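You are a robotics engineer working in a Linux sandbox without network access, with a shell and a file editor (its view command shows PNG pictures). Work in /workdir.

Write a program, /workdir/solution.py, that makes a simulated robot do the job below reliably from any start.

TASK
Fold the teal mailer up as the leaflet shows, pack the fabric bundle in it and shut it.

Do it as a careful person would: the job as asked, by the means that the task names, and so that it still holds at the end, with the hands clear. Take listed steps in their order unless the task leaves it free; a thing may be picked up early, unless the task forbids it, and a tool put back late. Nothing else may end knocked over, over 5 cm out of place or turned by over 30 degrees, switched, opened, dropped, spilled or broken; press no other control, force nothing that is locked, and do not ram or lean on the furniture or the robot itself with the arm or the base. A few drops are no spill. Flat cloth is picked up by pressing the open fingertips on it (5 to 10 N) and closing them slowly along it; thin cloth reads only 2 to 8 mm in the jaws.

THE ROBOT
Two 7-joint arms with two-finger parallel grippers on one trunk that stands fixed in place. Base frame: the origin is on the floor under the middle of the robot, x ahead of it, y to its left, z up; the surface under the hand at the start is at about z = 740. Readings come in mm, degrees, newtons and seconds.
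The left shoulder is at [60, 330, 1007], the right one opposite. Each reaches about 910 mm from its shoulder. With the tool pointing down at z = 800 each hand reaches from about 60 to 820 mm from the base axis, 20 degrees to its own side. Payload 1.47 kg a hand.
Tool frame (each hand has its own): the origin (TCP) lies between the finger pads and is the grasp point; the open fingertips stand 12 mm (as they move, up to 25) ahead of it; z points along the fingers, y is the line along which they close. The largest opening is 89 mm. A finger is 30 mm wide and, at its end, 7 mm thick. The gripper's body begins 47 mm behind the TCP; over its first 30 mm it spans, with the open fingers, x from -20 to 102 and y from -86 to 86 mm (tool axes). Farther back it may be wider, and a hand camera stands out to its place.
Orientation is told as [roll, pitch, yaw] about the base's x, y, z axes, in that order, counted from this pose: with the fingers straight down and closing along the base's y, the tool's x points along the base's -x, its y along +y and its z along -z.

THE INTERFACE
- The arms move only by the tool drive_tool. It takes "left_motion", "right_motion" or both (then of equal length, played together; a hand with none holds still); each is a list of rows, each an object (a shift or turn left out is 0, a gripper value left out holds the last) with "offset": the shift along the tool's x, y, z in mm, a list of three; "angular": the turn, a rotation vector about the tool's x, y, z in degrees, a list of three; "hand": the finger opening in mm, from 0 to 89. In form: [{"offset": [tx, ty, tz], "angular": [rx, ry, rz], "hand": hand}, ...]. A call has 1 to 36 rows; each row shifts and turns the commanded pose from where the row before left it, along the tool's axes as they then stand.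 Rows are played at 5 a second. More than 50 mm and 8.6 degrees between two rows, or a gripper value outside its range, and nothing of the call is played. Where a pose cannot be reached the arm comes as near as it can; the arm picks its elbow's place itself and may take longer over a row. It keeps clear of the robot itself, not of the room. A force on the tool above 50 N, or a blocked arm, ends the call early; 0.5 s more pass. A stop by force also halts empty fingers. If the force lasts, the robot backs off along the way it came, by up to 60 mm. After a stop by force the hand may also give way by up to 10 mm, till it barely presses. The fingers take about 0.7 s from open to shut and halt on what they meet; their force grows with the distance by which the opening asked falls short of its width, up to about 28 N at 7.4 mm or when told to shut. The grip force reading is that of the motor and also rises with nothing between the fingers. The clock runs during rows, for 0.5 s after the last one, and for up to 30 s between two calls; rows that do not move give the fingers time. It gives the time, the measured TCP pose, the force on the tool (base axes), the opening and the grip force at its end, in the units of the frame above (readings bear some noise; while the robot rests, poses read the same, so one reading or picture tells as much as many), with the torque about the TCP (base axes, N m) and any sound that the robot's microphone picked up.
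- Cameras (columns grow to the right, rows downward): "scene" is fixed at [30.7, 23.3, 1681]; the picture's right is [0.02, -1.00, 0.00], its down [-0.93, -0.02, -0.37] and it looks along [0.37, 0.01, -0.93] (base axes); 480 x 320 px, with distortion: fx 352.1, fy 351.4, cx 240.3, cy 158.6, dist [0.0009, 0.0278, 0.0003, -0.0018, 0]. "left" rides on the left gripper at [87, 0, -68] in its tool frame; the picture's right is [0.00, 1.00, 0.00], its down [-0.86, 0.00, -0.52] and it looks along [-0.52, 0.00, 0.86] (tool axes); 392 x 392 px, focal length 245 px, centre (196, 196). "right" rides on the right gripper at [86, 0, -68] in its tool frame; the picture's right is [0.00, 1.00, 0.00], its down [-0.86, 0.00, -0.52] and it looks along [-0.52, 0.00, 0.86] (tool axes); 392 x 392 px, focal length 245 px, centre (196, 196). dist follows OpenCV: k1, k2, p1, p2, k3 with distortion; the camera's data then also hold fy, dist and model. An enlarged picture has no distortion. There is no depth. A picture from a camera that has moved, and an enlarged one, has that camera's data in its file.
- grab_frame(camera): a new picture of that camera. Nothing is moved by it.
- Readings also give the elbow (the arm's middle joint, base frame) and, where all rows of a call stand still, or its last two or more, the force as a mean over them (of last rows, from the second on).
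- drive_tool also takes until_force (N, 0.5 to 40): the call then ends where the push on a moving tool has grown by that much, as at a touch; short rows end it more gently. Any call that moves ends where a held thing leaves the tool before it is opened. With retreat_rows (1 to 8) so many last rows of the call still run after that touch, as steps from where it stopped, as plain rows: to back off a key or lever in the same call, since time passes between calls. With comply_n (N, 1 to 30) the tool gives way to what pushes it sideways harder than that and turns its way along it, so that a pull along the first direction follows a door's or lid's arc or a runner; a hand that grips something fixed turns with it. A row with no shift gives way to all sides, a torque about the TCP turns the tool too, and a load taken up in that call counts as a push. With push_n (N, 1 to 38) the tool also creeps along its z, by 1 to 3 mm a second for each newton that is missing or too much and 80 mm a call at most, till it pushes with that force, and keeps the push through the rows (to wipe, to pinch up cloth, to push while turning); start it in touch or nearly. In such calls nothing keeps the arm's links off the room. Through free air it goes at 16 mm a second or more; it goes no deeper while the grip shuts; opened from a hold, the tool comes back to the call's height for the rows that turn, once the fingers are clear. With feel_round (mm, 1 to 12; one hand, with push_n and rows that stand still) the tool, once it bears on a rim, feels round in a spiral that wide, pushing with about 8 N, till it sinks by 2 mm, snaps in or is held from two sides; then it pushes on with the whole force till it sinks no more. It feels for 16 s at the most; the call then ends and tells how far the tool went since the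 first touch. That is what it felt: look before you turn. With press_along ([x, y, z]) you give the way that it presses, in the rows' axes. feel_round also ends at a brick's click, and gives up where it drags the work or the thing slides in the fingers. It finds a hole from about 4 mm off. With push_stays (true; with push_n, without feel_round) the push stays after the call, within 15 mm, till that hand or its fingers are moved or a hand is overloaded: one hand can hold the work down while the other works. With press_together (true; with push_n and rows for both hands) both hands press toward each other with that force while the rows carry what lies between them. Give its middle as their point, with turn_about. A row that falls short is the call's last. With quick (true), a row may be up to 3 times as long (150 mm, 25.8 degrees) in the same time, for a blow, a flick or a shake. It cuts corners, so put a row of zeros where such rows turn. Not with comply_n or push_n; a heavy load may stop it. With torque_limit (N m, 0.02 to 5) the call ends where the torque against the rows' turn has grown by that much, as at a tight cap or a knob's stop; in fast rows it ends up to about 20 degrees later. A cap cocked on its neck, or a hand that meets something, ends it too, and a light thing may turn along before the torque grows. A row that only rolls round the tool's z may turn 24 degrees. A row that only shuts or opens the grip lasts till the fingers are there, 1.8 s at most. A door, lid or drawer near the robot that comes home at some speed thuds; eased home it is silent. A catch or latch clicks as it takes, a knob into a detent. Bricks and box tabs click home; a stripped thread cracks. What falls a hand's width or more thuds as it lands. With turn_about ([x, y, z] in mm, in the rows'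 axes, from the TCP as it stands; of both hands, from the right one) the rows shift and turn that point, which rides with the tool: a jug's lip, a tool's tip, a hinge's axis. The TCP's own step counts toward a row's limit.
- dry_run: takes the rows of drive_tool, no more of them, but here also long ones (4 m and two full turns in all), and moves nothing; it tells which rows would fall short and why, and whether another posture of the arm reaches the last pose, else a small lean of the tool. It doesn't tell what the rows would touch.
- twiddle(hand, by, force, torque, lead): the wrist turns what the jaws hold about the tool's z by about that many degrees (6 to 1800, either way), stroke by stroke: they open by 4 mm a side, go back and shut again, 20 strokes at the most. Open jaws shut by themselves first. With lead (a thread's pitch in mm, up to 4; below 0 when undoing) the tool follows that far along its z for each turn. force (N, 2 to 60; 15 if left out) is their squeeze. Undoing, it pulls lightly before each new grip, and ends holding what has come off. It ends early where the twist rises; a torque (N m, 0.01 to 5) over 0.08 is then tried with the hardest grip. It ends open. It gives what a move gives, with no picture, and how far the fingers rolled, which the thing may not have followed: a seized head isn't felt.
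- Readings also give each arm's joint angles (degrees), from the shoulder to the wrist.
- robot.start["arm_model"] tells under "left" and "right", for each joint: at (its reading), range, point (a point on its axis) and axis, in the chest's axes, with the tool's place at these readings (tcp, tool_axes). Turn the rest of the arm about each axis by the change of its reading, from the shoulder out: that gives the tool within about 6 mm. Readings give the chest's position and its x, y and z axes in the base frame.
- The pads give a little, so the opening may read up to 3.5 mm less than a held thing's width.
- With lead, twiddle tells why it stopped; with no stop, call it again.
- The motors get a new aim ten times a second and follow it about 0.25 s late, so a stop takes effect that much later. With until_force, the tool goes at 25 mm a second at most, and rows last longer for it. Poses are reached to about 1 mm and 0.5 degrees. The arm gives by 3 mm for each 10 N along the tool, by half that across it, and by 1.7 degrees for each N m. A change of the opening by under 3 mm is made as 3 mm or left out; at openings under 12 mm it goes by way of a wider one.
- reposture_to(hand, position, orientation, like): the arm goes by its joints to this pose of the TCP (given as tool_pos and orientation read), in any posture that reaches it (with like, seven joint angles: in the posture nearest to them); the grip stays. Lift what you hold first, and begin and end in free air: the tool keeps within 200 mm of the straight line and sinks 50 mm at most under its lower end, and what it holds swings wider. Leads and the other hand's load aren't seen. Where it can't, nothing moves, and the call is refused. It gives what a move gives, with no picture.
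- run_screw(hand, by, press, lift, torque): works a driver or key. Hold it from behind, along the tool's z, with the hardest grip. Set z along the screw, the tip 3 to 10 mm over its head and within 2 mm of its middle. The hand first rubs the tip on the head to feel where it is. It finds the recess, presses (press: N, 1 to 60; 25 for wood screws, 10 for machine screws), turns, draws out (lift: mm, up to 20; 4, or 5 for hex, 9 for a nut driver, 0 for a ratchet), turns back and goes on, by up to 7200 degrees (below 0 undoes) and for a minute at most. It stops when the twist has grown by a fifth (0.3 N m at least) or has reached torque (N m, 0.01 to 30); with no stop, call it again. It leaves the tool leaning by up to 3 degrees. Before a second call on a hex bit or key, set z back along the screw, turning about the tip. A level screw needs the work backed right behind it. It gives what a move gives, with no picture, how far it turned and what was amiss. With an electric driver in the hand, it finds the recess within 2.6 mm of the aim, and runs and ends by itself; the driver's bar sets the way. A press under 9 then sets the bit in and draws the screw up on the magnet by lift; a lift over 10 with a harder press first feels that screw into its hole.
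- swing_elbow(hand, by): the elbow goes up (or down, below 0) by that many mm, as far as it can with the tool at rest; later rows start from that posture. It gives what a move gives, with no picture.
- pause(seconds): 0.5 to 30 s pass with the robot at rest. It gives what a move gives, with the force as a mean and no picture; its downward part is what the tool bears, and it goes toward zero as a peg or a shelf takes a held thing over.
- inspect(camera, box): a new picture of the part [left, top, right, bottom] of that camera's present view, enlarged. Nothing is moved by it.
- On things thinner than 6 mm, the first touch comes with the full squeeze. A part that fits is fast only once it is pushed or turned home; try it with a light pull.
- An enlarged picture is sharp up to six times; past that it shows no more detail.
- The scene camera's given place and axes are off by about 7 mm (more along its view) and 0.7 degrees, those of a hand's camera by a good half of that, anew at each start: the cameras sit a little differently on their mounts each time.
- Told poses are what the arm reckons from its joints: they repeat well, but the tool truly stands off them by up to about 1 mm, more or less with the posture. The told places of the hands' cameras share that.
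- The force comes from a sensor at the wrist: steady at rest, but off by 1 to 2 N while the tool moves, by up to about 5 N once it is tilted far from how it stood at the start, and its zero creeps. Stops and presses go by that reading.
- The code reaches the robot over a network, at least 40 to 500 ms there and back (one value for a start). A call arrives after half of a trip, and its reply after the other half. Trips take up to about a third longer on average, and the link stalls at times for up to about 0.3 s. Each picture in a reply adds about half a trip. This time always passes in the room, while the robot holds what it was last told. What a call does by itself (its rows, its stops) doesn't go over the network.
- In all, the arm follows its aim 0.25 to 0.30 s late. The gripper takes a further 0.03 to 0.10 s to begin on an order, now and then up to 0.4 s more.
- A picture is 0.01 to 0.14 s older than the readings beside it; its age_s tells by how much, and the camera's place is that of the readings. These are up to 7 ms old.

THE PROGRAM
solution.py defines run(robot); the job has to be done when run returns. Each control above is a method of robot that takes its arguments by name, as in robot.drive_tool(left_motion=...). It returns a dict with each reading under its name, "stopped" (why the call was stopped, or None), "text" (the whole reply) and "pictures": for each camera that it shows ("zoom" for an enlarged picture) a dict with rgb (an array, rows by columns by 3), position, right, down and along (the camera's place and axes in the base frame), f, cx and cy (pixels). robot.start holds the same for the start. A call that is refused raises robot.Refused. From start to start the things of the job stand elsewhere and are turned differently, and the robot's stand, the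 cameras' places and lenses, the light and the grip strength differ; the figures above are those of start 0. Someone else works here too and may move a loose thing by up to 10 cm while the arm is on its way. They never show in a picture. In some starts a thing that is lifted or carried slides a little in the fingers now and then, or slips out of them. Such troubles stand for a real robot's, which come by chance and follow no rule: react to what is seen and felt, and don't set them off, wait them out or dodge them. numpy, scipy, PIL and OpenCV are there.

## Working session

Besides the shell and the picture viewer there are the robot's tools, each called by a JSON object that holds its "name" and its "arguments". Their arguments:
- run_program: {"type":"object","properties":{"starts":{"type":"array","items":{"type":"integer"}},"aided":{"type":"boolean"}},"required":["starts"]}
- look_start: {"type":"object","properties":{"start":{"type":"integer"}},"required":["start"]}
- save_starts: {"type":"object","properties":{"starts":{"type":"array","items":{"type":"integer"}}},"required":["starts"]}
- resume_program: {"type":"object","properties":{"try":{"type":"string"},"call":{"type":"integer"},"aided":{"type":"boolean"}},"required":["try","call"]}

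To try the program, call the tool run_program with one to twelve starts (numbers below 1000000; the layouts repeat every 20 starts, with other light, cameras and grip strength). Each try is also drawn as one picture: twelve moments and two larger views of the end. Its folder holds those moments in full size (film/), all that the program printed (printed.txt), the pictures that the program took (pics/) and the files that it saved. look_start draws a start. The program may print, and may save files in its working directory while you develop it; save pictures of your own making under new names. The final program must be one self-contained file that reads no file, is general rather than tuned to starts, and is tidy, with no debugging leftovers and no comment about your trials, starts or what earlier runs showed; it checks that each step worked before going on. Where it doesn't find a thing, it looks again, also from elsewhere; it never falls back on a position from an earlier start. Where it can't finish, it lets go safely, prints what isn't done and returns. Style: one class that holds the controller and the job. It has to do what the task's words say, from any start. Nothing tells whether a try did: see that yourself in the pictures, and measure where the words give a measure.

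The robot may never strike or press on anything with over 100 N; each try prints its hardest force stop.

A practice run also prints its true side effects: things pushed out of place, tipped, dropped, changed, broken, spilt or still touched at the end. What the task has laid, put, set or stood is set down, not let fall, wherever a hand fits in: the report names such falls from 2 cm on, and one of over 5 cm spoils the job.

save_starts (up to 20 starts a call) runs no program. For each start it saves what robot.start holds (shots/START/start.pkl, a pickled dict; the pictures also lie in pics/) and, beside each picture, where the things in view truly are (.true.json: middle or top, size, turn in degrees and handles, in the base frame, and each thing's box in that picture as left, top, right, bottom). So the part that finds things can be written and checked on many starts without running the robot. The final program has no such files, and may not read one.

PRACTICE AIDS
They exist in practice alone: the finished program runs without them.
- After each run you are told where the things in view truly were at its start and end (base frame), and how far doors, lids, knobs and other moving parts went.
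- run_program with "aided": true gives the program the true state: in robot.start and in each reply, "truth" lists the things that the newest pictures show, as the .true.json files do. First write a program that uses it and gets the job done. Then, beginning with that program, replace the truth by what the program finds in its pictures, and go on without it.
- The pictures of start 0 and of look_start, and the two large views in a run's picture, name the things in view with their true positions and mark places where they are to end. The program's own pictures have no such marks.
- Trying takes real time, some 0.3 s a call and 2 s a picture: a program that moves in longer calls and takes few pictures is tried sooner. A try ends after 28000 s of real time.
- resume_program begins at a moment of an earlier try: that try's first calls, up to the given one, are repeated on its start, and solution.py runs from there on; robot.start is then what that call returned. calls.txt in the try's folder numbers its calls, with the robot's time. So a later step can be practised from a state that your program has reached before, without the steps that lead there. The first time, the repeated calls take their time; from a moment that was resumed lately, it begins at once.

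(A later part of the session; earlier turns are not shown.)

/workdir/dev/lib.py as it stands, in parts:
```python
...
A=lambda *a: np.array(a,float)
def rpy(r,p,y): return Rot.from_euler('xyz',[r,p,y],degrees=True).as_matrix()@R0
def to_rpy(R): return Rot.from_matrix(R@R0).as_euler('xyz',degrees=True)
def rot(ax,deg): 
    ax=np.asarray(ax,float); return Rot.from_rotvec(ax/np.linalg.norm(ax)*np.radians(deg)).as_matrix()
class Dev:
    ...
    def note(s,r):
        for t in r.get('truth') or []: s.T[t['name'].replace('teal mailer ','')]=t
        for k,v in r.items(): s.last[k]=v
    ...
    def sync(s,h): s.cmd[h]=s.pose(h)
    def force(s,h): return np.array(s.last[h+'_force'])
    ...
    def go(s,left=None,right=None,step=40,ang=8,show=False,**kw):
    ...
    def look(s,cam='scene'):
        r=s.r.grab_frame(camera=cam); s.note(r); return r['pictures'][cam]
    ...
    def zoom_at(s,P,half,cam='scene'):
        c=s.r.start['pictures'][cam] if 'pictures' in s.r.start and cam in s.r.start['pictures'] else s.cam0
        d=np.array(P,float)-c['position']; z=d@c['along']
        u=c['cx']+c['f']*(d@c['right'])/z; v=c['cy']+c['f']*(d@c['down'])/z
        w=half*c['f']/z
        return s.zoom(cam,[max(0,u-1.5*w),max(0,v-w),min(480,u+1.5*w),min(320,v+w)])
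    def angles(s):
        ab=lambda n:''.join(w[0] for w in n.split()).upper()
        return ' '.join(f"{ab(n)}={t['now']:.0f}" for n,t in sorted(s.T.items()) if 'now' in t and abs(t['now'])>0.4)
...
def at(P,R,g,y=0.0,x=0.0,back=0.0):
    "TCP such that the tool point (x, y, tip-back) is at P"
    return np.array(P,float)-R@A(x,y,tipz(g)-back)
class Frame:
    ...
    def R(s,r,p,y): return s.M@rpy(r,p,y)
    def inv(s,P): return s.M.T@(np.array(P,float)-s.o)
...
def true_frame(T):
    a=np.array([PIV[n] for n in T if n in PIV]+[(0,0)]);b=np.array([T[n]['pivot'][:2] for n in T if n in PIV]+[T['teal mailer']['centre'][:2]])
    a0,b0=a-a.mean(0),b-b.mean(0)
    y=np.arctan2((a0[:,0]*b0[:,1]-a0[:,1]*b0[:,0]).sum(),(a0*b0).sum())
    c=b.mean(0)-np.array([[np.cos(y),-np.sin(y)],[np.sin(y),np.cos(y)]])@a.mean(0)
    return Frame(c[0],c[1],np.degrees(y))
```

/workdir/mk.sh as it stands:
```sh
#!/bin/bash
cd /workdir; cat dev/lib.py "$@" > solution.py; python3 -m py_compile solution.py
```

View /workdir/b.png

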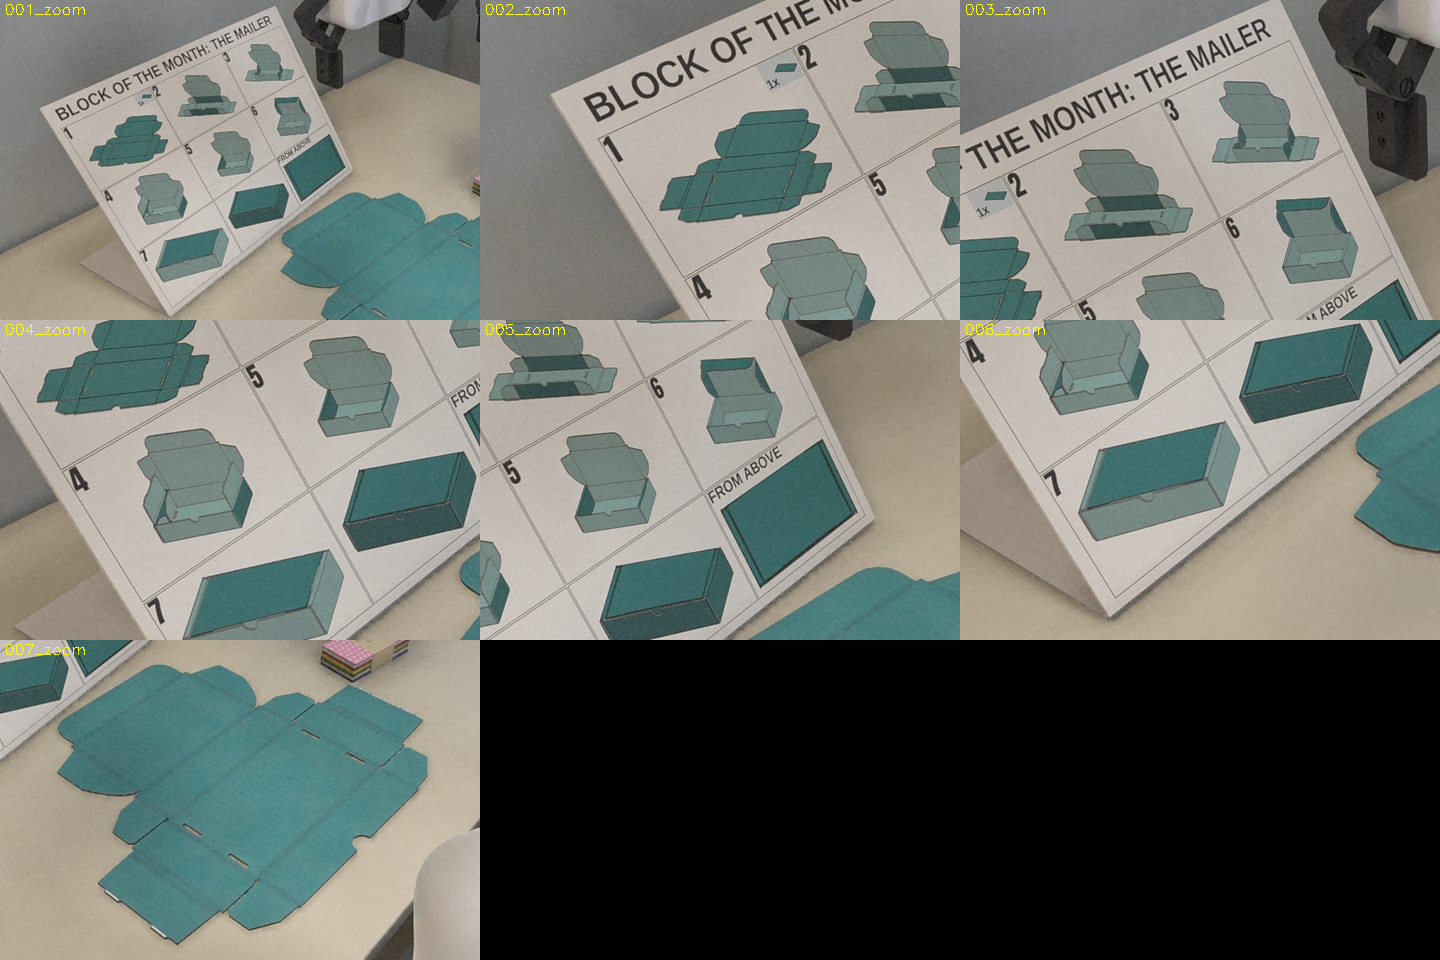

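View /workdir/a.png

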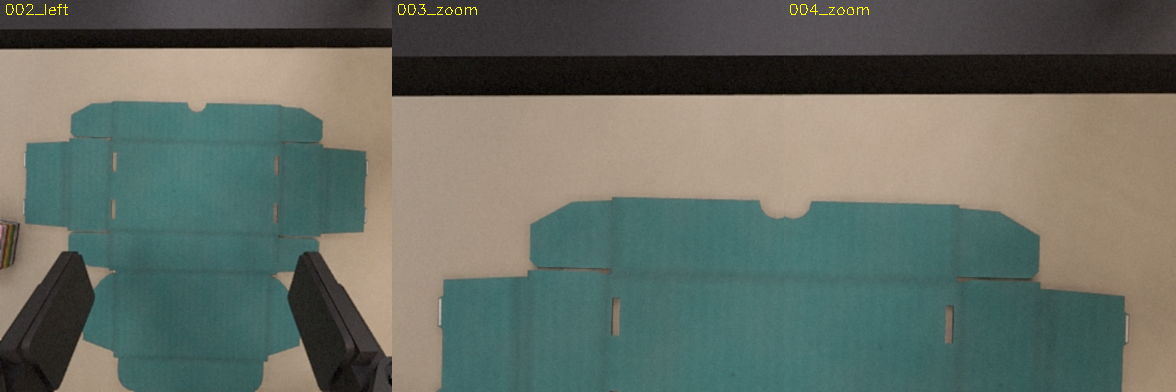

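```bash
cd /workdir; python3 - <<'E'
import pickle,json
s=pickle.load(open('shots/1/start.pkl','rb'))
print([k for k in s]); 
for h in ('left','right'):
    m=s['arm_model'][h]
    print(h, {k:v for k,v in m.items() if k!='joints'} if isinstance(m,dict) else m)
    for j in m.get('joints',[]): print(j)
for i in range(20):
    s=pickle.load(open(f'shots/{i}/start.pkl','rb'))
    T={}
    for c in ('scene','left','right'):
        d=json.load(open(f'shots/{i}/pics/000_{c}.true.json'))
        for t in (d if isinstance(d,list) else d['things']): T[t['name']]=t
    m,b,l=T.get('teal mailer',{}),T.get('fabric bundle',{}),T.get('leaflet',{})
    print(i,m.get('centre'),m.get('yaw'),b.get('centre'),b.get('yaw'),l.get('centre'),l.get('yaw'),s['left_joint angles'],s['right_joint angles'], s['chest position'])
E
```

```text
['stopped', 'text', 't', 'left_tool_pos', 'left_orientation', 'left_force', 'left_torque', 'left_opening', 'left_finger_force', 'left_joint angles', 'left_elbow', 'right_tool_pos', 'right_orientation', 'right_force', 'right_torque', 'right_opening', 'right_finger_force', 'right_joint angles', 'right_elbow', 'chest position', 'chest axes', 'pictures', 'arm_model']
left {'at': [38.68, -17.05, -14.1, 115.31, -4.13, 81.31, -154.21], 'range': [[-175.0, 175.0], [-116.0, 118.0], [-175.0, 175.0], [-3.0, 181.0], [-175.0, 175.0], [-95.0, 178.0], [-175.0, 175.0]], 'point': [[60.0, 330.0, 0.0], [60.0, 330.0, 0.0], [-7.1, 383.7, 280.1], [38.9, 363.3, 295.0], [356.7, 215.8, 319.6], [356.7, 215.8, 319.6], [425.0, 182.7, 222.5]], 'axis': [[0.0, 0.0, -1.0], [0.625, 0.7806, 0.0], [0.2289, -0.1833, -0.956], [0.4244, 0.9027, -0.0714], [-0.8898, 0.4304, 0.1515], [0.4354, 0.9003, -0.0003], [0.0006, 0.0001, 1.0]], 'slides': [False, False, False, False, False, False, False], 'tcp': [425.0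, 182.7, 72.7], 'tool_axes': [[-1.0, 0.0003, 0.0006], [0.0003, 1.0, -0.0001], [-0.0006, -0.0001, -1.0]]}
right {'at': [83.38, -17.83, -50.89, 119.37, -14.41, 72.59, -141.76], 'range': [[-175.0, 175.0], [-116.0, 118.0], [-175.0, 175.0], [-3.0, 181.0], [-175.0, 175.0], [-95.0, 178.0], [-175.0, 175.0]], 'point': [[60.0, -330.0, 0.0], [60.0, -330.0, 0.0], [49.7, -419.1, 278.9], [93.8, -392.5, 289.1], [379.9, -191.3, 258.4], [379.9, -191.3, 258.4], [439.7, -144.2, 161.5]], 'axis': [[0.0, 0.0, 1.0], [-0.9933, 0.1152, 0.0], [-0.0353, -0.3042, 0.952], [-0.5415, 0.8064, 0.2376], [0.7493, 0.5911, -0.2986], [-0.6193, 0.7851, 0.0001], [0.0005, 0.0005, -1.0]], 'slides': [False, False, False, False, False, False, False], 'tcp': [439.7, -144.1, 11.7], 'tool_axes': [[-1.0, -0.0004, -0.0005], [-0.0004, 1.0, 0.0005], [0.0005, 0.0005, -1.0]]}
0 [299.0, 100.0, 741.0] -92.0 [391.0, -175.0, 755.0] -163.0 [744.0, 90.0, 873.0] -95.0 [69.5, -37.2, -41.3, 128.5, -23.8, 82.1, -141.8] [-24.9, 29.5, 48.5, 86.2, -22.5, 74.5, -154.0] [-0.0, 0.1, 1006.9]
1 [352.0, 102.0, 741.0] -91.0 [412.0, -163.0, 755.0] 81.0 None None [38.7, -17.1, -14.1, 115.3, -4.1, 81.3, -154.2] [83.4, -17.8, -50.9, 119.4, -14.4, 72.6, -141.8] [0.0, -0.0, 1006.8]
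2 [419.0, 33.0, 741.0] 11.0 [565.0, -135.0, 755.0] -44.0 None None [56.4, -9.9, -26.5, 114.6, -4.5, 74.4, -148.6] [84.6, -24.8, -49.8, 115.8, -18.9, 81.2, -139.4] [0.0, -0.2, 1006.9]
3 [351.0, 117.0, 741.0] -124.0 [409.0, -164.0, 755.0] 4.0 [714.0, 35.0, 873.0] -104.0 [94.6, -25.8, -69.7, 118.0, -25.3, 73.1, -145.2] [87.0, -19.3, -51.9, 112.7, -15.4, 79.7, -140.5] [-0.1, 0.1, 1007.1]
4 [326.0, 35.0, 741.0] -91.0 [427.0, -255.0, 755.0] -76.0 None None [42.9, -16.1, -5.7, 115.4, -1.6, 80.6, -142.3] [97.7, -34.8, -66.2, 124.4, -32.9, 74.1, -134.0] [0.0, 0.0, 1007.0]
5 [333.0, 139.0, 741.0] -100.0 [367.0, -167.0, 755.0] 56.0 [738.0, 133.0, 873.0] -82.0 [-101.7, -29.1, 87.6, 108.7, 30.2, 74.8, 156.9] [30.1, -4.8, -0.1, 115.7, 0.0, 69.1, -150.0] [0.1, 0.0, 1007.0]
6 [442.0, 117.0, 741.0] -90.0 [401.0, -162.0, 755.0] 103.0 None None [70.6, -26.9, -47.7, 120.4, -20.0, 79.2, -150.0] [29.0, -5.4, 0.3, 118.0, 0.1, 67.4, -150.6] [0.0, -0.1, 1007.1]
7 [320.0, 79.0, 741.0] -83.0 [471.0, -246.0, 755.0] -4.0 [734.0, 186.0, 873.0] -72.0 [102.0, -32.0, -73.1, 116.7, -31.5, 75.9, -139.7] [-55.4, 39.6, 90.4, 105.2, -40.6, 78.4, -135.5] [-0.1, -0.0, 1006.9]
8 [331.0, 24.0, 741.0] -66.0 [541.0, -98.0, 755.0] 131.0 None None [40.0, -9.1, -12.5, 122.5, -2.2, 66.5, -151.5] [82.1, -25.4, -50.0, 122.3, -19.8, 75.6, -139.7] [0.1, 0.1, 1007.1]
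9 [334.0, 140.0, 741.0] -72.0 [457.0, -162.0, 755.0] -6.0 None None [77.3, -36.5, -44.5, 123.1, -24.8, 85.1, -138.8] [27.3, -2.9, 4.1, 112.2, 0.2, 70.7, -148.7] [0.0, -0.2, 1006.9]
10 [294.0, 185.0, 741.0] -101.0 [368.0, -117.0, 755.0] 174.0 None None [-57.6, -24.9, 30.4, 119.2, 12.4, 82.7, 148.9] [37.0, -7.4, 4.3, 108.0, 0.5, 79.4, -138.8] [0.0, 0.0, 1007.1]
11 [336.0, 136.0, 741.0] -104.0 [509.0, -288.0, 755.0] -32.0 [713.0, 170.0, 873.0] -81.0 [-98.4, -28.4, 83.5, 103.7, 28.6, 80.9, 159.3] [30.1, -5.4, -0.1, 111.7, 0.0, 73.8, -150.1] [0.0, 0.1, 1006.9]
12 [353.0, 68.0, 741.0] -62.0 [438.0, -305.0, 755.0] -49.0 None None [39.7, -15.1, -14.2, 118.3, -3.8, 76.4, -153.1] [76.9, -38.7, -42.8, 120.7, -25.2, 89.6, -138.9] [-0.2, 0.1, 1007.1]
13 [366.0, 114.0, 741.0] -62.0 [477.0, -174.0, 755.0] -153.0 None None [29.9, -23.5, -18.7, 125.9, -7.4, 76.4, -165.6] [56.2, -11.0, -26.4, 111.7, -5.0, 78.3, -148.8] [0.0, -0.1, 1007.2]
14 [391.0, 93.0, 741.0] -93.0 [498.0, -133.0, 755.0] 166.0 None None [89.5, -28.0, -67.7, 123.3, -27.5, 70.4, -145.6] [46.4, -15.5, -8.5, 114.1, -2.1, 81.5, -141.3] [0.2, 0.0, 1006.9]
15 [398.0, 80.0, 741.0] -92.0 [529.0, -235.0, 755.0] 160.0 None None [39.2, -16.0, -14.5, 121.6, -4.1, 74.0, -153.5] [86.2, -22.2, -51.5, 116.1, -17.7, 78.6, -139.7] [0.2, -0.2, 1006.9]
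16 [328.0, 89.0, 741.0] -101.0 [381.0, -181.0, 755.0] 26.0 None None [36.7, -23.4, -15.3, 120.1, -6.1, 82.5, -156.6] [46.1, -15.9, -8.4, 118.0, -2.3, 77.8, -141.4] [-0.0, -0.0, 1007.2]
17 [344.0, 84.0, 741.0] -103.0 [563.0, -152.0, 755.0] -169.0 None None [36.5, -25.3, -16.4, 126.0, -7.0, 78.5, -156.9] [55.8, -9.9, -25.9, 111.8, -4.5, 77.1, -148.7] [-0.0, 0.1, 1007.0]
18 [338.0, -8.0, 741.0] -107.0 [490.0, -317.0, 755.0] 32.0 None None [28.4, -1.5, 3.6, 114.4, 0.2, 66.9, -147.9] [68.1, -20.8, -56.1, 116.0, -17.6, 76.6, -161.9] [0.2, 0.1, 1007.1]
19 [361.0, 239.0, 741.0] -126.0 [351.0, -84.0, 755.0] -120.0 None None [-86.6, -23.4, 50.8, 116.4, 18.3, 79.4, 138.3] [31.8, 10.0, 9.7, 93.2, -1.7, 77.0, -138.3] [-0.1, -0.0, 1007.0]
```

```bash
cd /workdir; cat > dev/kin.py <<'E'
import pickle, numpy as np
from lib import *
S=pickle.load(open('/workdir/shots/1/start.pkl','rb'))
CH=A(0,0,1007)
def fk(h,q):
    m=S['arm_model'][h]; R=np.eye(3); t=np.zeros(3); P=[];W=[]
    for i in range(7):
        p=R@A(*m['point'][i])+t; w=R@A(*m['axis'][i]); P.append(p+CH); W.append(w)
        Q=rot(w,q[i]-m['at'][i]); R=Q@R; t=Q@(t-p)+p
    return R@A(*m['tcp'])+t+CH, R@np.array(m['tool_axes']).T, np.array(P), np.array(W)
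NOM={'left':A(30,-5,0,112,0,72,-150),'right':A(30,-5,0,112,0,72,-150)}
def ik(h,p,R,q0,it=200):
    m=S['arm_model'][h]; lo,hi=np.array(m['range']).T; q=np.array(q0,float)
    for k in range(it):
        t,Q,P,W=fk(h,q)
        e=np.r_[(p-t)/300,Rot.from_matrix(R@Q.T).as_rotvec()]
        if np.abs(e).max()<2e-4 and k>5: break
        J=np.vstack([np.cross(W,t-P).T/300,W.T])
        Ji=J.T@np.linalg.inv(J@J.T+1e-3*np.eye(6))
        z=(q-(lo+hi)/2)/((hi-lo)/2); push=-0.02*z**7 if k<it-30 else 0*z
        dq=Ji@e+(np.eye(7)-Ji@J)@push
        q=np.clip(q+np.degrees(dq)*min(1,.3/max(1e-9,np.abs(dq).max())),lo,hi)
    return q,np.linalg.norm(p-t),np.degrees(np.linalg.norm(e[3:]))
def track(h,poses,q0):
    q=np.array(q0,float); p,R=fk(h,q)[:2]; out=[]
    for p1,R1 in poses:
        rv=Rot.from_matrix(R.T@R1).as_rotvec(); n=max(1,int(max(np.linalg.norm(p1-p)/60,np.degrees(np.linalg.norm(rv))/15)))
        for i in range(1,n+1): q,ep,er=ik(h,p+(p1-p)*i/n,R@Rot.from_rotvec(rv*i/n).as_matrix(),q,60)
        out.append((q.copy(),ep,er)); p,R=p1,R1
    return out
E
cd dev; python3 - <<'E'
from kin import *
F=Frame(335,100,0)
for h,s in (('left',1),('right',-1)):
    print(h, fk(h,NOM[h])[0], to_rpy(fk(h,NOM[h])[1]))
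    for yaw in (0,90,180,270):
        for lean in (0,30,60):
            P=F.p(54,s*100,110)
            ys=[s*y for y in range(0,yaw+1,45)]
            poses=[(P,F.R(0,0,y)) for y in ys]+[(P,rot([1,0,0],-s*lean)@F.R(0,0,s*yaw))]
            q,ep,er=track(h,poses,NOM[h])[-1]
            print(yaw,lean,q,round(ep,1),round(er,1))
E
```

```text
left [ 456.   101.3 1032. ] [-0.5 -0.9  0. ]
0 0 [  27.4  -11.3   -5.9  150.2   -1.8   41.  -157.1] 0.0 0.0
0 30 [  73.8  -31.3  -70.   156.8    1.2   31.5 -174.9] 0.0 0.0
0 60 [  77.7  -71.6 -100.1  154.5  -23.4   36.4 -174.9] 0.0 0.0
90 0 [ 17.9 -11.2   3.7 150.2   1.1  41.  -69.3] 0.0 0.0
90 30 [  25.1  -12.1  -17.   154.1   42.2   41.  -114.9] 0.0 0.0
90 60 [  22.8    3.4  -32.8  149.1   67.8   69.7 -150.8] 0.0 0.0
180 0 [  8.3 -11.5  13.5 150.2   4.   41.1  18.5] 0.0 0.0
180 30 [ 14.9 -11.6  -6.8 153.8  44.7  42.4 -26.7] 0.0 0.0
180 60 [ 11.1   3.1 -21.1 149.2  67.4  69.1 -60.6] 0.0 0.0
270 0 [ -1.9 -12.2  23.9 150.1   7.4  41.3 105.9] 0.0 0.0
270 30 [  4.7 -11.5   3.4 153.6  46.9  43.8  61.7] 0.0 0.0
270 60 [  0.2   2.9 -10.1 149.2  67.1  68.6  29.6] 0.0 0.0
right [ 456.  -101.4 1032. ] [ 0.5 -0.9 -0. ]
0 0 [  37.3    8.7    7.9  127.2   -1.7   44.1 -133.7] 0.0 0.0
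0 30 [  13.6    3.    26.9  140.8   54.    26.4 -175. ] 0.1 11.9
0 60 [  18.7    7.4    8.8  143.7   97.3   49.9 -175. ] 0.4 61.5
90 0 [ 44.3   8.6   0.8 127.3  -0.2  44.1 -44.8] 0.0 0.0
90 30 [ 36.9   2.7   3.6 140.6  55.6  27.3 -98. ] 0.0 0.0
90 60 [  27.5    7.4   -0.3  143.7   97.9   51.  -146.5] 0.0 0.0
180 0 [ 51.2   8.7  -6.2 127.2   1.3  44.1  44.1] 0.0 0.0
180 30 [ 44.    2.7  -3.7 140.5  56.1  27.5  -8.2] 0.0 0.0
180 60 [ 34.6   7.4  -7.5 143.8  98.2  51.9 -56.3] 0.0 0.0
270 0 [ 58.4   8.9 -13.5 127.2   3.   44.2 132.9] 0.0 0.0
270 30 [ 51.3   2.8 -11.  140.5  56.5  27.8  81.5] 0.0 0.0
270 60 [ 41.8   7.6 -14.7 143.8  98.5  52.7  33.8] 0.0 0.0
```

```bash
cd /workdir; cat >> dev/lib.py <<'E'
def hand(F,yaw,lean=0,az=0):
    "tool down, turned by yaw, its top leaning by lean toward azimuth az (mailer frame)"
    return F.M@rot([-np.sin(np.radians(az)),np.cos(np.radians(az)),0],lean)@rpy(0,0,yaw)
SG={'left':1,'right':-1}
def turn_way(d,h,P,yaw0,yaw1,g=None):
    n=max(1,int(abs(yaw1-yaw0)//80)+1); p0=d.cmd[h][0]
    return [(p0+(np.array(P)-p0)*i/n,rpy(0,0,yaw0+(yaw1-yaw0)*i/n),g) for i in range(1,n+1)]
def cur_yaw(d,h):
    y=to_rpy(d.cmd[h][1])[2]
    return (y+35)%360-35 if h=='left' else -((-y+35)%360-35)
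def push(d,h,n,along=(0,0,-1),rows=6,**kw):
    R=d.cmd[h][1]
    return d.go(**{h:[(None,None,None,rows)]},push_n=n,press_along=(R.T@A(*along)).tolist(),**kw)
def home(d):
    for h in SG:
        r=d.r.reposture_to(hand=h,position=[400,SG[h]*230,980],orientation=[0,0,0],like=[18,-10,0,130,0,60,-162]); d.note(r); d.sync(h)
E
cat > dev/e9.py <<'E'
def run(robot):
    d=Dev(robot); home(d); d.look()
    print(d.last['left_joint angles'],d.last['right_joint angles'])
    F=true_frame(d.T); b=d.T['fabric bundle']; B=A(*b['centre'])
    yaw=-((-b['yaw']+10)%180-10)
    d.go(right=turn_way(d,'right',B+[0,0,90],0,yaw,80)+[(A(B[0],B[1],764),None,None,4)])
    d.go(right=[(None,None,30,6)]); d.st('grip'); print(d.last['right_finger_force'])
    d.go(right=[(A(B[0],B[1],774),None),(A(490,-280,774),rpy(0,0,-90),None,8),(A(490,-280,764),None,None,3),(None,None,80,4),(A(490,-280,900),None),(A(400,-230,980),rpy(0,0,0))])
    # drag
    G=Frame(335,20,0); R=hand(F,0); g=85
    d.go(left=[(at(F.p(0,0,60),R,g),R,g),(at(F.p(0,0,5),R,g),None,None,4)])
    push(d,'left',10); d.st('press')
    z=d.cmd['left'][0][2]
    H=Frame(345,60,20)
    d.go(left=[(A(*H.p(0,0,0)[:2],z-2),hand(H,0),None,10)]); d.look(); d.st('half')
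    d.go(left=[(A(*G.p(0,0,0)[:2],z-2),hand(G,0),None,10)]); d.st('drag')
    d.go(left=[(G.p(0,0,100),None),(A(400,230,980),None)]); d.look(); F=true_frame(d.T); print('frame',F.o,F.yaw,'calls',d.n)
    front(d,F)
def front(d,F):
    gh,g=80,60
    Rh=hand(F,180,20,0); Rp=hand(F,0)
    d.go(left=turn_way(d,'left',F.p(30,0,120),0,180,gh)+[(at(F.p(25,0,30),Rh,gh,x=15),Rh),(at(F.p(25,0,5),Rh,gh,x=15),None,None,3)])
    push(d,'left',30,push_stays=True); d.st('hold')
    def st(tag,pic=True):
        if pic: d.zoom_at(F.p(-30,0,20),130)
        print(tag,*[f"{F.inv(d.last[h+'_tool_pos'])} F{d.force(h)}" for h in SG],*((d.T['teal mailer']['centre'][:2],d.angles()) if pic else ()))
    L=47; pre=8
    P=lambda r,z: at(F.p(-54-r,0,z),Rp,g,x=-15)
    d.go(right=[(P(L+8,120),Rp,g),(P(L+8,8),None)])
    d.go(right=[(P(L+6,-.3),None,None,2),(P(L-pre/2,-.3),None,None,3),(None,None,None,2)],step=4); st('edge',0)
    d.go(right=[(P(L-pre,-.3),None,None,2),(None,None,None,2)],step=4); st('edge')
    def arc(a):
        c,s=np.cos(np.radians(a)),np.sin(np.radians(a))
        p=pre*min(1,(80-a)/45)
        return P((L-p)*c,(L-p)*s-.3-(0 if a<65 else (a-60)*.5))
    d.go(right=[(arc(a),None) for a in range(5,21,5)]+[(None,None,None,2)]); st('20')
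    d.go(right=[(arc(a),None) for a in range(25,46,5)]+[(None,None,None,2)]); st('45')
    d.go(right=[(arc(a),None) for a in range(50,81,5)]+[(P(0,36),None,None,2),(None,None,None,2)]); st('90')
    for a in (120,140,160):
        c,s=np.cos(np.radians(a)),np.sin(np.radians(a))
        d.go(right=[(P(37*c+1.5*s,1.5+37*s-1.5*c),None),(None,None,None,2)],step=6); st(f'{a}')
    d.go(right=[(P(-10,40),None),(P(15,60),None),(P(15,120),None)],step=15); st('free')
E
./mk.sh dev/e9.py
```

```text
(no output)
```

{"name": "run_program", "arguments": {"starts": [1], "aided": true}}

```text
start 1: the program ran to its end; ended at 64 s after 33 calls; force stops 1, the hardest at 50 N; side effects: club box is still touched; picture: runs/014_start1/film.png
truly, at the start (base frame, mm): teal mailer middle [352.0, 102.0, 741.0], turned -91.0 degrees; fabric bundle middle [412.0, -163.0, 755.0], turned 81.0 degrees; teal mailer inside top [356.0, 102.0, 743.0], turned -91.0 degrees; teal mailer right inner wall middle [348.0, -78.0, 741.0], turned to 0.0 degrees (shut 90.0, open 0.0); teal mailer right back ear middle [425.0, -23.0, 741.0], turned to 0.0 degrees (shut 90.0, open 0.0); teal mailer right wall top middle [348.0, -52.0, 741.0], turned to 0.0 degrees (shut 90.0, open 0.0); teal mailer right lid wing middle [504.0, -11.0, 741.0], turned to 0.0 degrees (shut 90.0, open 0.0); teal mailer right outer wall middle [349.0, -25.0, 741.0], turned to 0.0 degrees (shut 90.0, open 0.0); teal mailer left back ear middle [432.0, 223.0, 741.0], turned to 0.0 degrees (shut 90.0, open 0.0); teal mailer right front ear middle [273.0, -19.0, 741.0], turned to -0.0 degrees (shut 90.0, open 0.0); teal mailer back wall middle [430.0, 100.0, 741.0], turned to -0.0 degrees (shut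 90.0, open 0.0); teal mailer left outer wall middle [355.0, 229.0, 741.0], turned to 0.0 degrees (shut 90.0, open 0.0); teal mailer left lid wing middle [510.0, 207.0, 741.0], turned to 0.0 degrees (shut 90.0, open 0.0); teal mailer left wall top middle [356.0, 256.0, 741.0], turned to 0.0 degrees (shut 90.0, open 0.0); teal mailer lid middle [506.0, 98.0, 741.0], turned to -0.0 degrees (shut 90.0, open 0.0); teal mailer left inner wall middle [357.0, 282.0, 741.0], turned to 0.0 degrees (shut 90.0, open 0.0)
truly, at the end (base frame, mm): teal mailer middle [351.0, 61.0, 741.0], turned -88.0 degrees; fabric bundle middle [491.0, -280.0, 755.0], turned 90.0 degrees; teal mailer inside top [355.0, 61.0, 743.0], turned -88.0 degrees; teal mailer back wall middle [428.0, 64.0, 742.0], turned to 0.2 degrees (shut 90.0, open 0.0); teal mailer front wall middle [273.0, 58.0, 742.0], turned to 1.1 degrees (shut 90.0, open 0.0); teal mailer left outer wall middle [346.0, 188.0, 742.0], turned to 0.8 degrees (shut 90.0, open 0.0); teal mailer right outer wall middle [355.0, -66.0, 742.0], turned to 0.3 degrees (shut 90.0, open 0.0); teal mailer left back ear middle [422.0, 187.0, 742.0], turned to 0.8 degrees (shut 90.0, open 0.0); teal mailer lid middle [504.0, 66.0, 742.0], turned to 0.0 degrees (shut 90.0, open 0.0); teal mailer right back ear middle [431.0, -60.0, 742.0], turned to 0.5 degrees (shut 90.0, open 0.0); teal mailer left front ear middle [270.0, 181.0, 742.0], turned to 0.1 degrees (shut 90.0, open 0.0); teal mailer left wall top middle [345.0, 215.0, 742.0], turned to -0.0 degrees (shut 90.0, open 0.0); teal mailer right front ear middle [279.0, -65.0, 742.0], turned to 0.1 degrees (shut 90.0, open 0.0); teal mailer right wall top middle [356.0, -93.0, 742.0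], turned to -0.0 degrees (shut 90.0, open 0.0); teal mailer left lid wing middle [502.0, 175.0, 742.0], turned to 0.0 degrees (shut 90.0, open 0.0); teal mailer left inner wall middle [344.0, 241.0, 743.0], turned to -0.0 degrees (shut 90.0, open 0.0)
truly, parts that move: teal mailer right inner wall turns from 90 (shut) to 0 (open) degrees: 0 at the start, 0 to 0 on the way, -0 at the end; teal mailer right back ear turns from 90 (shut) to 0 (open) degrees: 0 at the start, 0 to 0.5 on the way, 0.5 at the end; teal mailer right wall top turns from 90 (shut) to 0 (open) degrees: 0 at the start, 0 to 0 on the way, -0 at the end; teal mailer right lid wing turns from 90 (shut) to 0 (open) degrees: 0 at the start, 0 to 0.1 on the way, 0.1 at the end; teal mailer right outer wall turns from 90 (shut) to 0 (open) degrees: 0 at the start, 0 to 0.4 on the way, 0.3 at the end; teal mailer left back ear turns from 90 (shut) to 0 (open) degrees: 0 at the start, 0 to 0.8 on the way, 0.8 at the end; teal mailer right front ear turns from 90 (shut) to 0 (open) degrees: -0 at the start, -0 to 0.1 on the way, 0.1 at the end; teal mailer back wall turns from 90 (shut) to 0 (open) degrees: -0 at the start, -0 to 0.3 on the way, 0.2 at the end
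[35.6, -24.0, -17.0, 137.1, -7.4, 66.2, -157.0] [18.4, -22.9, -1.9, 137.3, -0.6, 65.7, -163.3]
grip t 10.8 L [399.9 230.  980.3] F[0.  0.1 0.1] g88.7 R [ 412.7 -163.4  764.5] F[0.3 0.1 0.3] g52.0 | [352.0, 102.0, 741.0] -91.0 0 
27.6
press t 23.1 L [352.  102.1 755.6] F[-3.8  2.  10.4] g86.8 R [ 400.  -229.7  981.4] F[ 0.2 -0.1  0.2] g79.9 | [352.0, 102.0, 741.0] -91.0 0 
half t 26.0 L [347.2  59.4 755.3] F[ 1.6  3.7 11.3] g87.1 R [ 400.  -229.7  981.4] F[ 0.1 -0.2  0. ] g79.9 | [341.0, 77.0, 741.0] -86.0 0 
drag t 29.1 L [336.3  21.3 755.3] F[-0.4  4.9 11.8] g87.7 R [ 400.  -229.6  981.4] F[ 0.  -0.1  0. ] g79.9 | [341.0, 61.0, 741.0] -88.0 0 LOW=0
STOP stopped in row 3 (left hand): the held thing left the tool; the commanded pose is now the measured one
frame [343.7  65.9 740. ] 1.9060881084862333 calls 8
hold t 39.5 L [359.6  65.4 759.7] F[-9.8  3.7 29.1] g85.1 R [ 399.7 -229.7  981.6] F[ 0.2 -0.2  0.2] g79.9 | [341.0, 61.0, 741.0] -88.0 0 LOW=0
edge [19.4 -1.4 18.5] F[-6.5  4.7 30. ] [-114.5    0.    21.4] F[-7.6 -0.8  2.8]
STOP stopped in row 3 (left hand): the force on the tool passed its limit at 50 N (the readings are from after the stop); the commanded pose is now the measured one
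edge [21.7 -2.3 20.5] F[ 0.5 -0.2  4.8] [-112.4   -0.3   21.2] F[0.  0.  0.1] [349.0, 61.0] LBE=1 LOW=1 RBE=0
20 [22.2 -2.  20.6] F[1.9 0.5 5. ] [-106.1    0.8   34.1] F[0.1 0.1 0.1] [351.0, 61.0] FW=1 LBE=1 LOW=1 RBE=0
45 [22.2 -2.2 20.7] F[1.1 0.8 4.8] [-98.7   0.6  49.5] F[-0.1  0.1  0.2] [351.0, 61.0] FW=1 LBE=1 LOW=1 RBE=0
90 [22.2 -2.2 20.7] F[0.9 0.7 4.9] [-70.1   0.8  56.5] F[-0.5 -0.1  0.2] [351.0, 61.0] FW=1 LBE=1 LOW=1 RBE=0
120 [22.2 -2.2 20.7] F[0.9 0.6 4.9] [-52.8   0.9  55.4] F[-0.3 -0.2  0.2] [351.0, 61.0] FW=1 LBE=1 LOW=1 RBE=0
!! right hand out of reach, approached as far as the arm can: row 1 (row 1: the arm would meet the other arm; short by 3.0 mm and 0.0 degrees)
140 [22.2 -2.2 20.7] F[0.8 0.7 4.8] [-52.8   1.1  54.5] F[-0.3 -0.3  0.3] [351.0, 61.0] FW=1 LBE=1 LOW=1 RBE=0
!! right hand out of reach, approached as far as the arm can: row 1 (row 1: the arm would meet the other arm; short by 4.0 mm and 0.0 degrees)
160 [22.2 -2.2 20.7] F[0.9 0.7 5. ] [-52.8   1.1  54.6] F[-0.3 -0.2  0.4] [351.0, 61.0] FW=1 LBE=1 LOW=1 RBE=0
free [22.2 -2.2 20.7] F[0.8 0.5 4.9] [-101.4    1.3  159.3] F[0.1 0.  0.2] [351.0, 61.0] FW=1 LBE=1 LOW=1 RBE=0
```

```bash
cd /workdir; cat > dev/e10.py <<'E'
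def run(robot):
    d=Dev(robot); F=true_frame(d.T); home(d)
    def st(tag,pic=False):
        if pic: d.look()
        print(tag,*[f"{F.inv(d.last[h+'_tool_pos'])} F{d.force(h)} g{d.last[h+'_opening']}" for h in SG],*((d.T['teal mailer']['centre'][:2],d.T['teal mailer']['yaw']) if pic else ()))
    R=hand(F,0); g=60
    d.go(left=[(at(F.p(0,60,60),R,g),R,g),(at(F.p(0,60,5),R,g),None,None,4),(at(F.p(0,60,-2),R,g),None,None,4),(None,None,None,2)]); st('p')
    d.go(left=[(at(F.p(0,40,-2),R,g),None,None,5)]); st('drag 20',1)
    d.go(left=[(at(F.p(40,40,-2),R,g),None,None,5)]); st('drag 40',1)
    d.go(left=[(at(F.p(0,60,-2),R,g),None,None,10)]); st('drag back',1)
    d.go(left=[(at(F.p(0,60,-10),R,g),None,None,4),(None,None,None,2)]); st('hard')
    for gg,lean in ((60,0),(0,0),(60,15)):
        Q=hand(F,0,lean,0); x=-15 if lean else 0
        d.go(right=[(at(F.p(0,-90,40),Q,gg,x=x),Q,gg),(at(F.p(0,-90,6),Q,gg,x=x),None,None,4),(at(F.p(0,-90,1),Q,gg,x=x),None,None,4),(None,None,None,2)]); st('R')
        for u in (-12,12): d.go(right=[(at(F.p(u,-90,1),Q,gg,x=x),None,None,4)]); st(f'  {u}')
        d.go(right=[(at(F.p(0,-90,40),Q,gg,x=x),None)])
    st('end',1)
E
./mk.sh dev/e10.py
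```

```text
(no output)
```

{"name": "run_program", "arguments": {"starts": [14], "aided": true}}

```text
start 14: the program ran to its end; ended at 45 s after 23 calls; force stops 0; side effects: club box is still touched; picture: runs/015_start14/film.png
truly, at the start (base frame, mm): teal mailer middle [391.0, 93.0, 741.0], turned -93.0 degrees; fabric bundle middle [498.0, -133.0, 755.0], turned 166.0 degrees; teal mailer inside top [395.0, 93.0, 743.0], turned -93.0 degrees; teal mailer left back ear middle [474.0, 212.0, 741.0], turned to 0.0 degrees (shut 90.0, open 0.0); teal mailer left wall top middle [400.0, 247.0, 741.0], turned to 0.0 degrees (shut 90.0, open 0.0); teal mailer left outer wall middle [398.0, 220.0, 741.0], turned to 0.0 degrees (shut 90.0, open 0.0); teal mailer left inner wall middle [401.0, 273.0, 741.0], turned to 0.0 degrees (shut 90.0, open 0.0); teal mailer left lid wing middle [552.0, 194.0, 741.0], turned to 0.0 degrees (shut 90.0, open 0.0); teal mailer back wall middle [469.0, 89.0, 741.0], turned to -0.0 degrees (shut 90.0, open 0.0); teal mailer left front ear middle [322.0, 220.0, 741.0], turned to -0.0 degrees (shut 90.0, open 0.0); teal mailer lid middle [545.0, 85.0, 741.0], turned to -0.0 degrees (shut 90.0, open 0.0); teal mailer tuck flap middle [617.0, 81.0, 741.0], turned to -0.0 degrees (shut 90.0, open 0.0); teal mailer front wall middle [314.0, 97.0, 741.0], turned to 0.0 degrees (shut 90.0, open 0.0); teal mailer right inner wall middle [382.0, -87.0, 741.0], turned to 0.0 degrees (shut 90.0, open 0.0); teal mailer right wall top middle [383.0, -60.0, 741.0], turned to 0.0 degrees (shut 90.0, open 0.0); teal mailer right outer wall middle [385.0, -34.0, 741.0], turned to 0.0 degrees (shut 90.0, open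 0.0)
truly, at the end (base frame, mm): teal mailer middle [395.0, 92.0, 741.0], turned -95.0 degrees; fabric bundle middle [499.0, -133.0, 755.0], turned 166.0 degrees; teal mailer inside top [399.0, 92.0, 743.0], turned -95.0 degrees; teal mailer left outer wall middle [405.0, 218.0, 742.0], turned to 0.1 degrees (shut 90.0, open 0.0); teal mailer right outer wall middle [385.0, -35.0, 741.0], turned to 0.0 degrees (shut 90.0, open 0.0); teal mailer right wall top middle [383.0, -62.0, 742.0], turned to 0.1 degrees (shut 90.0, open 0.0); teal mailer right front ear middle [309.0, -25.0, 742.0], turned to 0.0 degrees (shut 90.0, open 0.0); teal mailer left wall top middle [407.0, 245.0, 742.0], turned to -0.0 degrees (shut 90.0, open 0.0); teal mailer back wall middle [473.0, 86.0, 742.0], turned to 0.0 degrees (shut 90.0, open 0.0); teal mailer front wall middle [318.0, 98.0, 742.0], turned to 0.2 degrees (shut 90.0, open 0.0); teal mailer left back ear middle [481.0, 209.0, 742.0], turned to 0.1 degrees (shut 90.0, open 0.0); teal mailer right inner wall middle [381.0, -88.0, 742.0], turned to 0.0 degrees (shut 90.0, open 0.0); teal mailer right back ear middle [461.0, -37.0, 742.0], turned to 0.0 degrees (shut 90.0, open 0.0); teal mailer left inner wall middle [409.0, 271.0, 742.0], turned to -0.0 degrees (shut 90.0, open 0.0); teal mailer left lid wing middle [558.0, 188.0, 742.0], turned to 0.0 degrees (shut 90.0, open 0.0); teal mailer lid middle [548.0, 80.0, 742.0], turned to -0.0 degrees (shut 90.0, open 0.0)
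truly, parts that move: teal mailer left back ear turns from 90 (shut) to 0 (open) degrees: 0 at the start, 0 to 0.1 on the way, 0.1 at the end; teal mailer left wall top turns from 90 (shut) to 0 (open) degrees: 0 at the start, 0 to 0 on the way, -0 at the end; teal mailer left outer wall turns from 90 (shut) to 0 (open) degrees: 0 at the start, 0 to 0.1 on the way, 0.1 at the end; teal mailer left inner wall turns from 90 (shut) to 0 (open) degrees: 0 at the start, 0 to 0 on the way, -0 at the end; teal mailer left lid wing turns from 90 (shut) to 0 (open) degrees: 0 at the start, 0 to 0 on the way, 0 at the end; teal mailer back wall turns from 90 (shut) to 0 (open) degrees: -0 at the start, -0 to -0 on the way, 0 at the end; teal mailer left front ear turns from 90 (shut) to 0 (open) degrees: -0 at the start, -0 to -0 on the way, 0 at the end; teal mailer lid turns from 90 (shut) to 0 (open) degrees: -0 at the start, -0 to -0 on the way, -0 at the end
p [ 1.1 58.5 23.2] F[-4.3  1.7 12.2] g61.6 [  25.5 -321.7  240. ] F[-0.2  0.   0. ] g88.9
drag 20 [ 3.3 40.7 23.1] F[-1.1  4.9 12.5] g61.9 [  25.5 -321.7  240. ] F[-0.2  0.   0.1] g88.9 [393.0, 85.0] -93.0
drag 40 [40.5 38.7 22.3] F[-4.5 -0.2 10. ] g61.9 [  26.  -322.3  240.1] F[-0.3  0.1  0.2] g88.9 [419.0, 82.0] -95.0
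drag back [ 6.1 57.6 23.2] F[ 3.6 -1.   8.7] g61.1 [  26.2 -322.3  240. ] F[-0.1  0.  -0.1] g88.9 [394.0, 91.0] -95.0
hard [ 5.4 57.6 21.7] F[-1.9  1.3 24.5] g64.5 [  25.9 -322.3  240.2] F[-0.2  0.  -0.2] g88.9
R [ 5.5 57.6 21.8] F[-1.   0.7 24. ] g63.7 [  2.1 -89.4  29.7] F[-4.9 -6.6 15.4] g61.6
  -12 [ 5.3 58.  21.9] F[-2.8  2.6 24.6] g63.7 [ -5.2 -91.8  27.6] F[ 4.1 -6.9 10.9] g60.8
  12 [ 6.1 59.2 21.9] F[-0.7  5.3 25.1] g63.2 [ 11.6 -93.6  23.6] F[-6.2 -9.   9.5] g60.1
R [ 5.9 57.8 21.3] F[-0.7  1.2 22.8] g64.5 [ -0.  -90.9  26.9] F[-0.9 -1.   4.1] g0.0
  -12 [ 5.9 57.8 21.3] F[-0.7  1.4 22.9] g64.5 [-10.6 -90.9  27.1] F[ 1.3 -0.4  2.8] g0.0
  12 [ 5.9 57.8 21.3] F[-0.8  1.3 22.8] g64.5 [ 11.1 -90.7  26.9] F[-3.  -0.6  5.2] g0.0
R [ 6.  57.5 21.4] F[ 0.3  0.2 22.2] g63.7 [ -7.1 -90.9  31.1] F[-3.1 -4.8 12.6] g61.1
  -12 [ 5.7 58.  21.4] F[-1.6  2.7 23.5] g64.0 [-14.3 -92.8  29.7] F[ 5.3 -5.8  7.9] g61.1
  12 [ 6.1 58.4 21.7] F[ 0.1  3.4 23.2] g63.2 [  3.2 -92.4  27.8] F[-4.5 -7.5  8.1] g60.3
end [ 5.9 57.9 21.1] F[-0.6  1.4 22.8] g64.5 [ -8.8 -91.4  63.6] F[-0.1  0.3 -0.5] g60.3 [395.0, 92.0] -95.0
```

```bash
cd /workdir; cat > dev/e10.py <<'E'
def run(robot):
    d=Dev(robot); F=true_frame(d.T); home(d)
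    def drag(g,lean,z,n,dv):
        F=true_frame(d.T); R=hand(F,0,lean,0); x=-15 if lean else 0
        d.go(left=[(at(F.p(10,0,30),R,g,x=x),R,g),(at(F.p(10,0,6),R,g,x=x),None,None,3),(at(F.p(10,0,z),R,g,x=x),None,None,3),(at(F.p(10,dv,z),R,g,x=x),None,None,n)],step=50)
        f=d.force('left'); p=F.inv(d.last['left_tool_pos'])
        d.go(left=[(at(F.p(10,dv,30),R,g,x=x),None)]); d.look(); G=true_frame(d.T)
        print(g,lean,z,n,dv,'F',f,p,'moved',F.inv(G.o),round(G.yaw-F.yaw,1))
    drag(60,0,-2,2,60); drag(60,0,-2,24,-60); drag(60,0,1,6,60); drag(0,0,-1,6,-60); drag(60,15,0,6,60); drag(60,35,0,6,-60)
    F=true_frame(d.T)
    front(d,F)
def front(d,F):
    gh,g=60,60
    Rh=hand(F,180); Rp=hand(F,0)
    d.go(left=turn_way(d,'left',F.p(30,0,120),0,180,gh)+[(at(F.p(30,0,30),Rh,gh),Rh),(at(F.p(30,0,5),Rh,gh),None,None,3)])
    push(d,'left',20,push_stays=True); d.st('hold')
    def st(tag,pic=True):
        if pic: d.zoom_at(F.p(-30,0,20),130)
        print(tag,*[f"{F.inv(d.last[h+'_tool_pos'])} F{d.force(h)}" for h in SG],*((d.T['teal mailer']['centre'][:2],d.angles()) if pic else ()))
    L=47; pre=7
    P=lambda r,z: at(F.p(-54-r,0,z),Rp,g,x=-15)
    d.go(right=[(P(L+8,120),Rp,g),(P(L+8,8),None)])
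    d.go(right=[(P(L+6,-.3),None,None,2),(P(L-pre/2,-.3),None,None,3),(None,None,None,2)],step=4); st('edge',0)
    d.go(right=[(P(L-pre,-.3),None,None,2),(None,None,None,2)],step=4); st('edge')
    def arc(a):
        c,s=np.cos(np.radians(a)),np.sin(np.radians(a))
        p=pre*min(1,(80-a)/45)
        return P((L-p)*c,(L-p)*s-.3-(0 if a<65 else (a-60)*.5))
    d.go(right=[(arc(a),None) for a in range(5,21,5)]+[(None,None,None,2)]); st('20')
    d.go(right=[(arc(a),None) for a in range(25,46,5)]+[(None,None,None,2)]); st('45')
E
./mk.sh dev/e10.py
```

```text
(no output)
```

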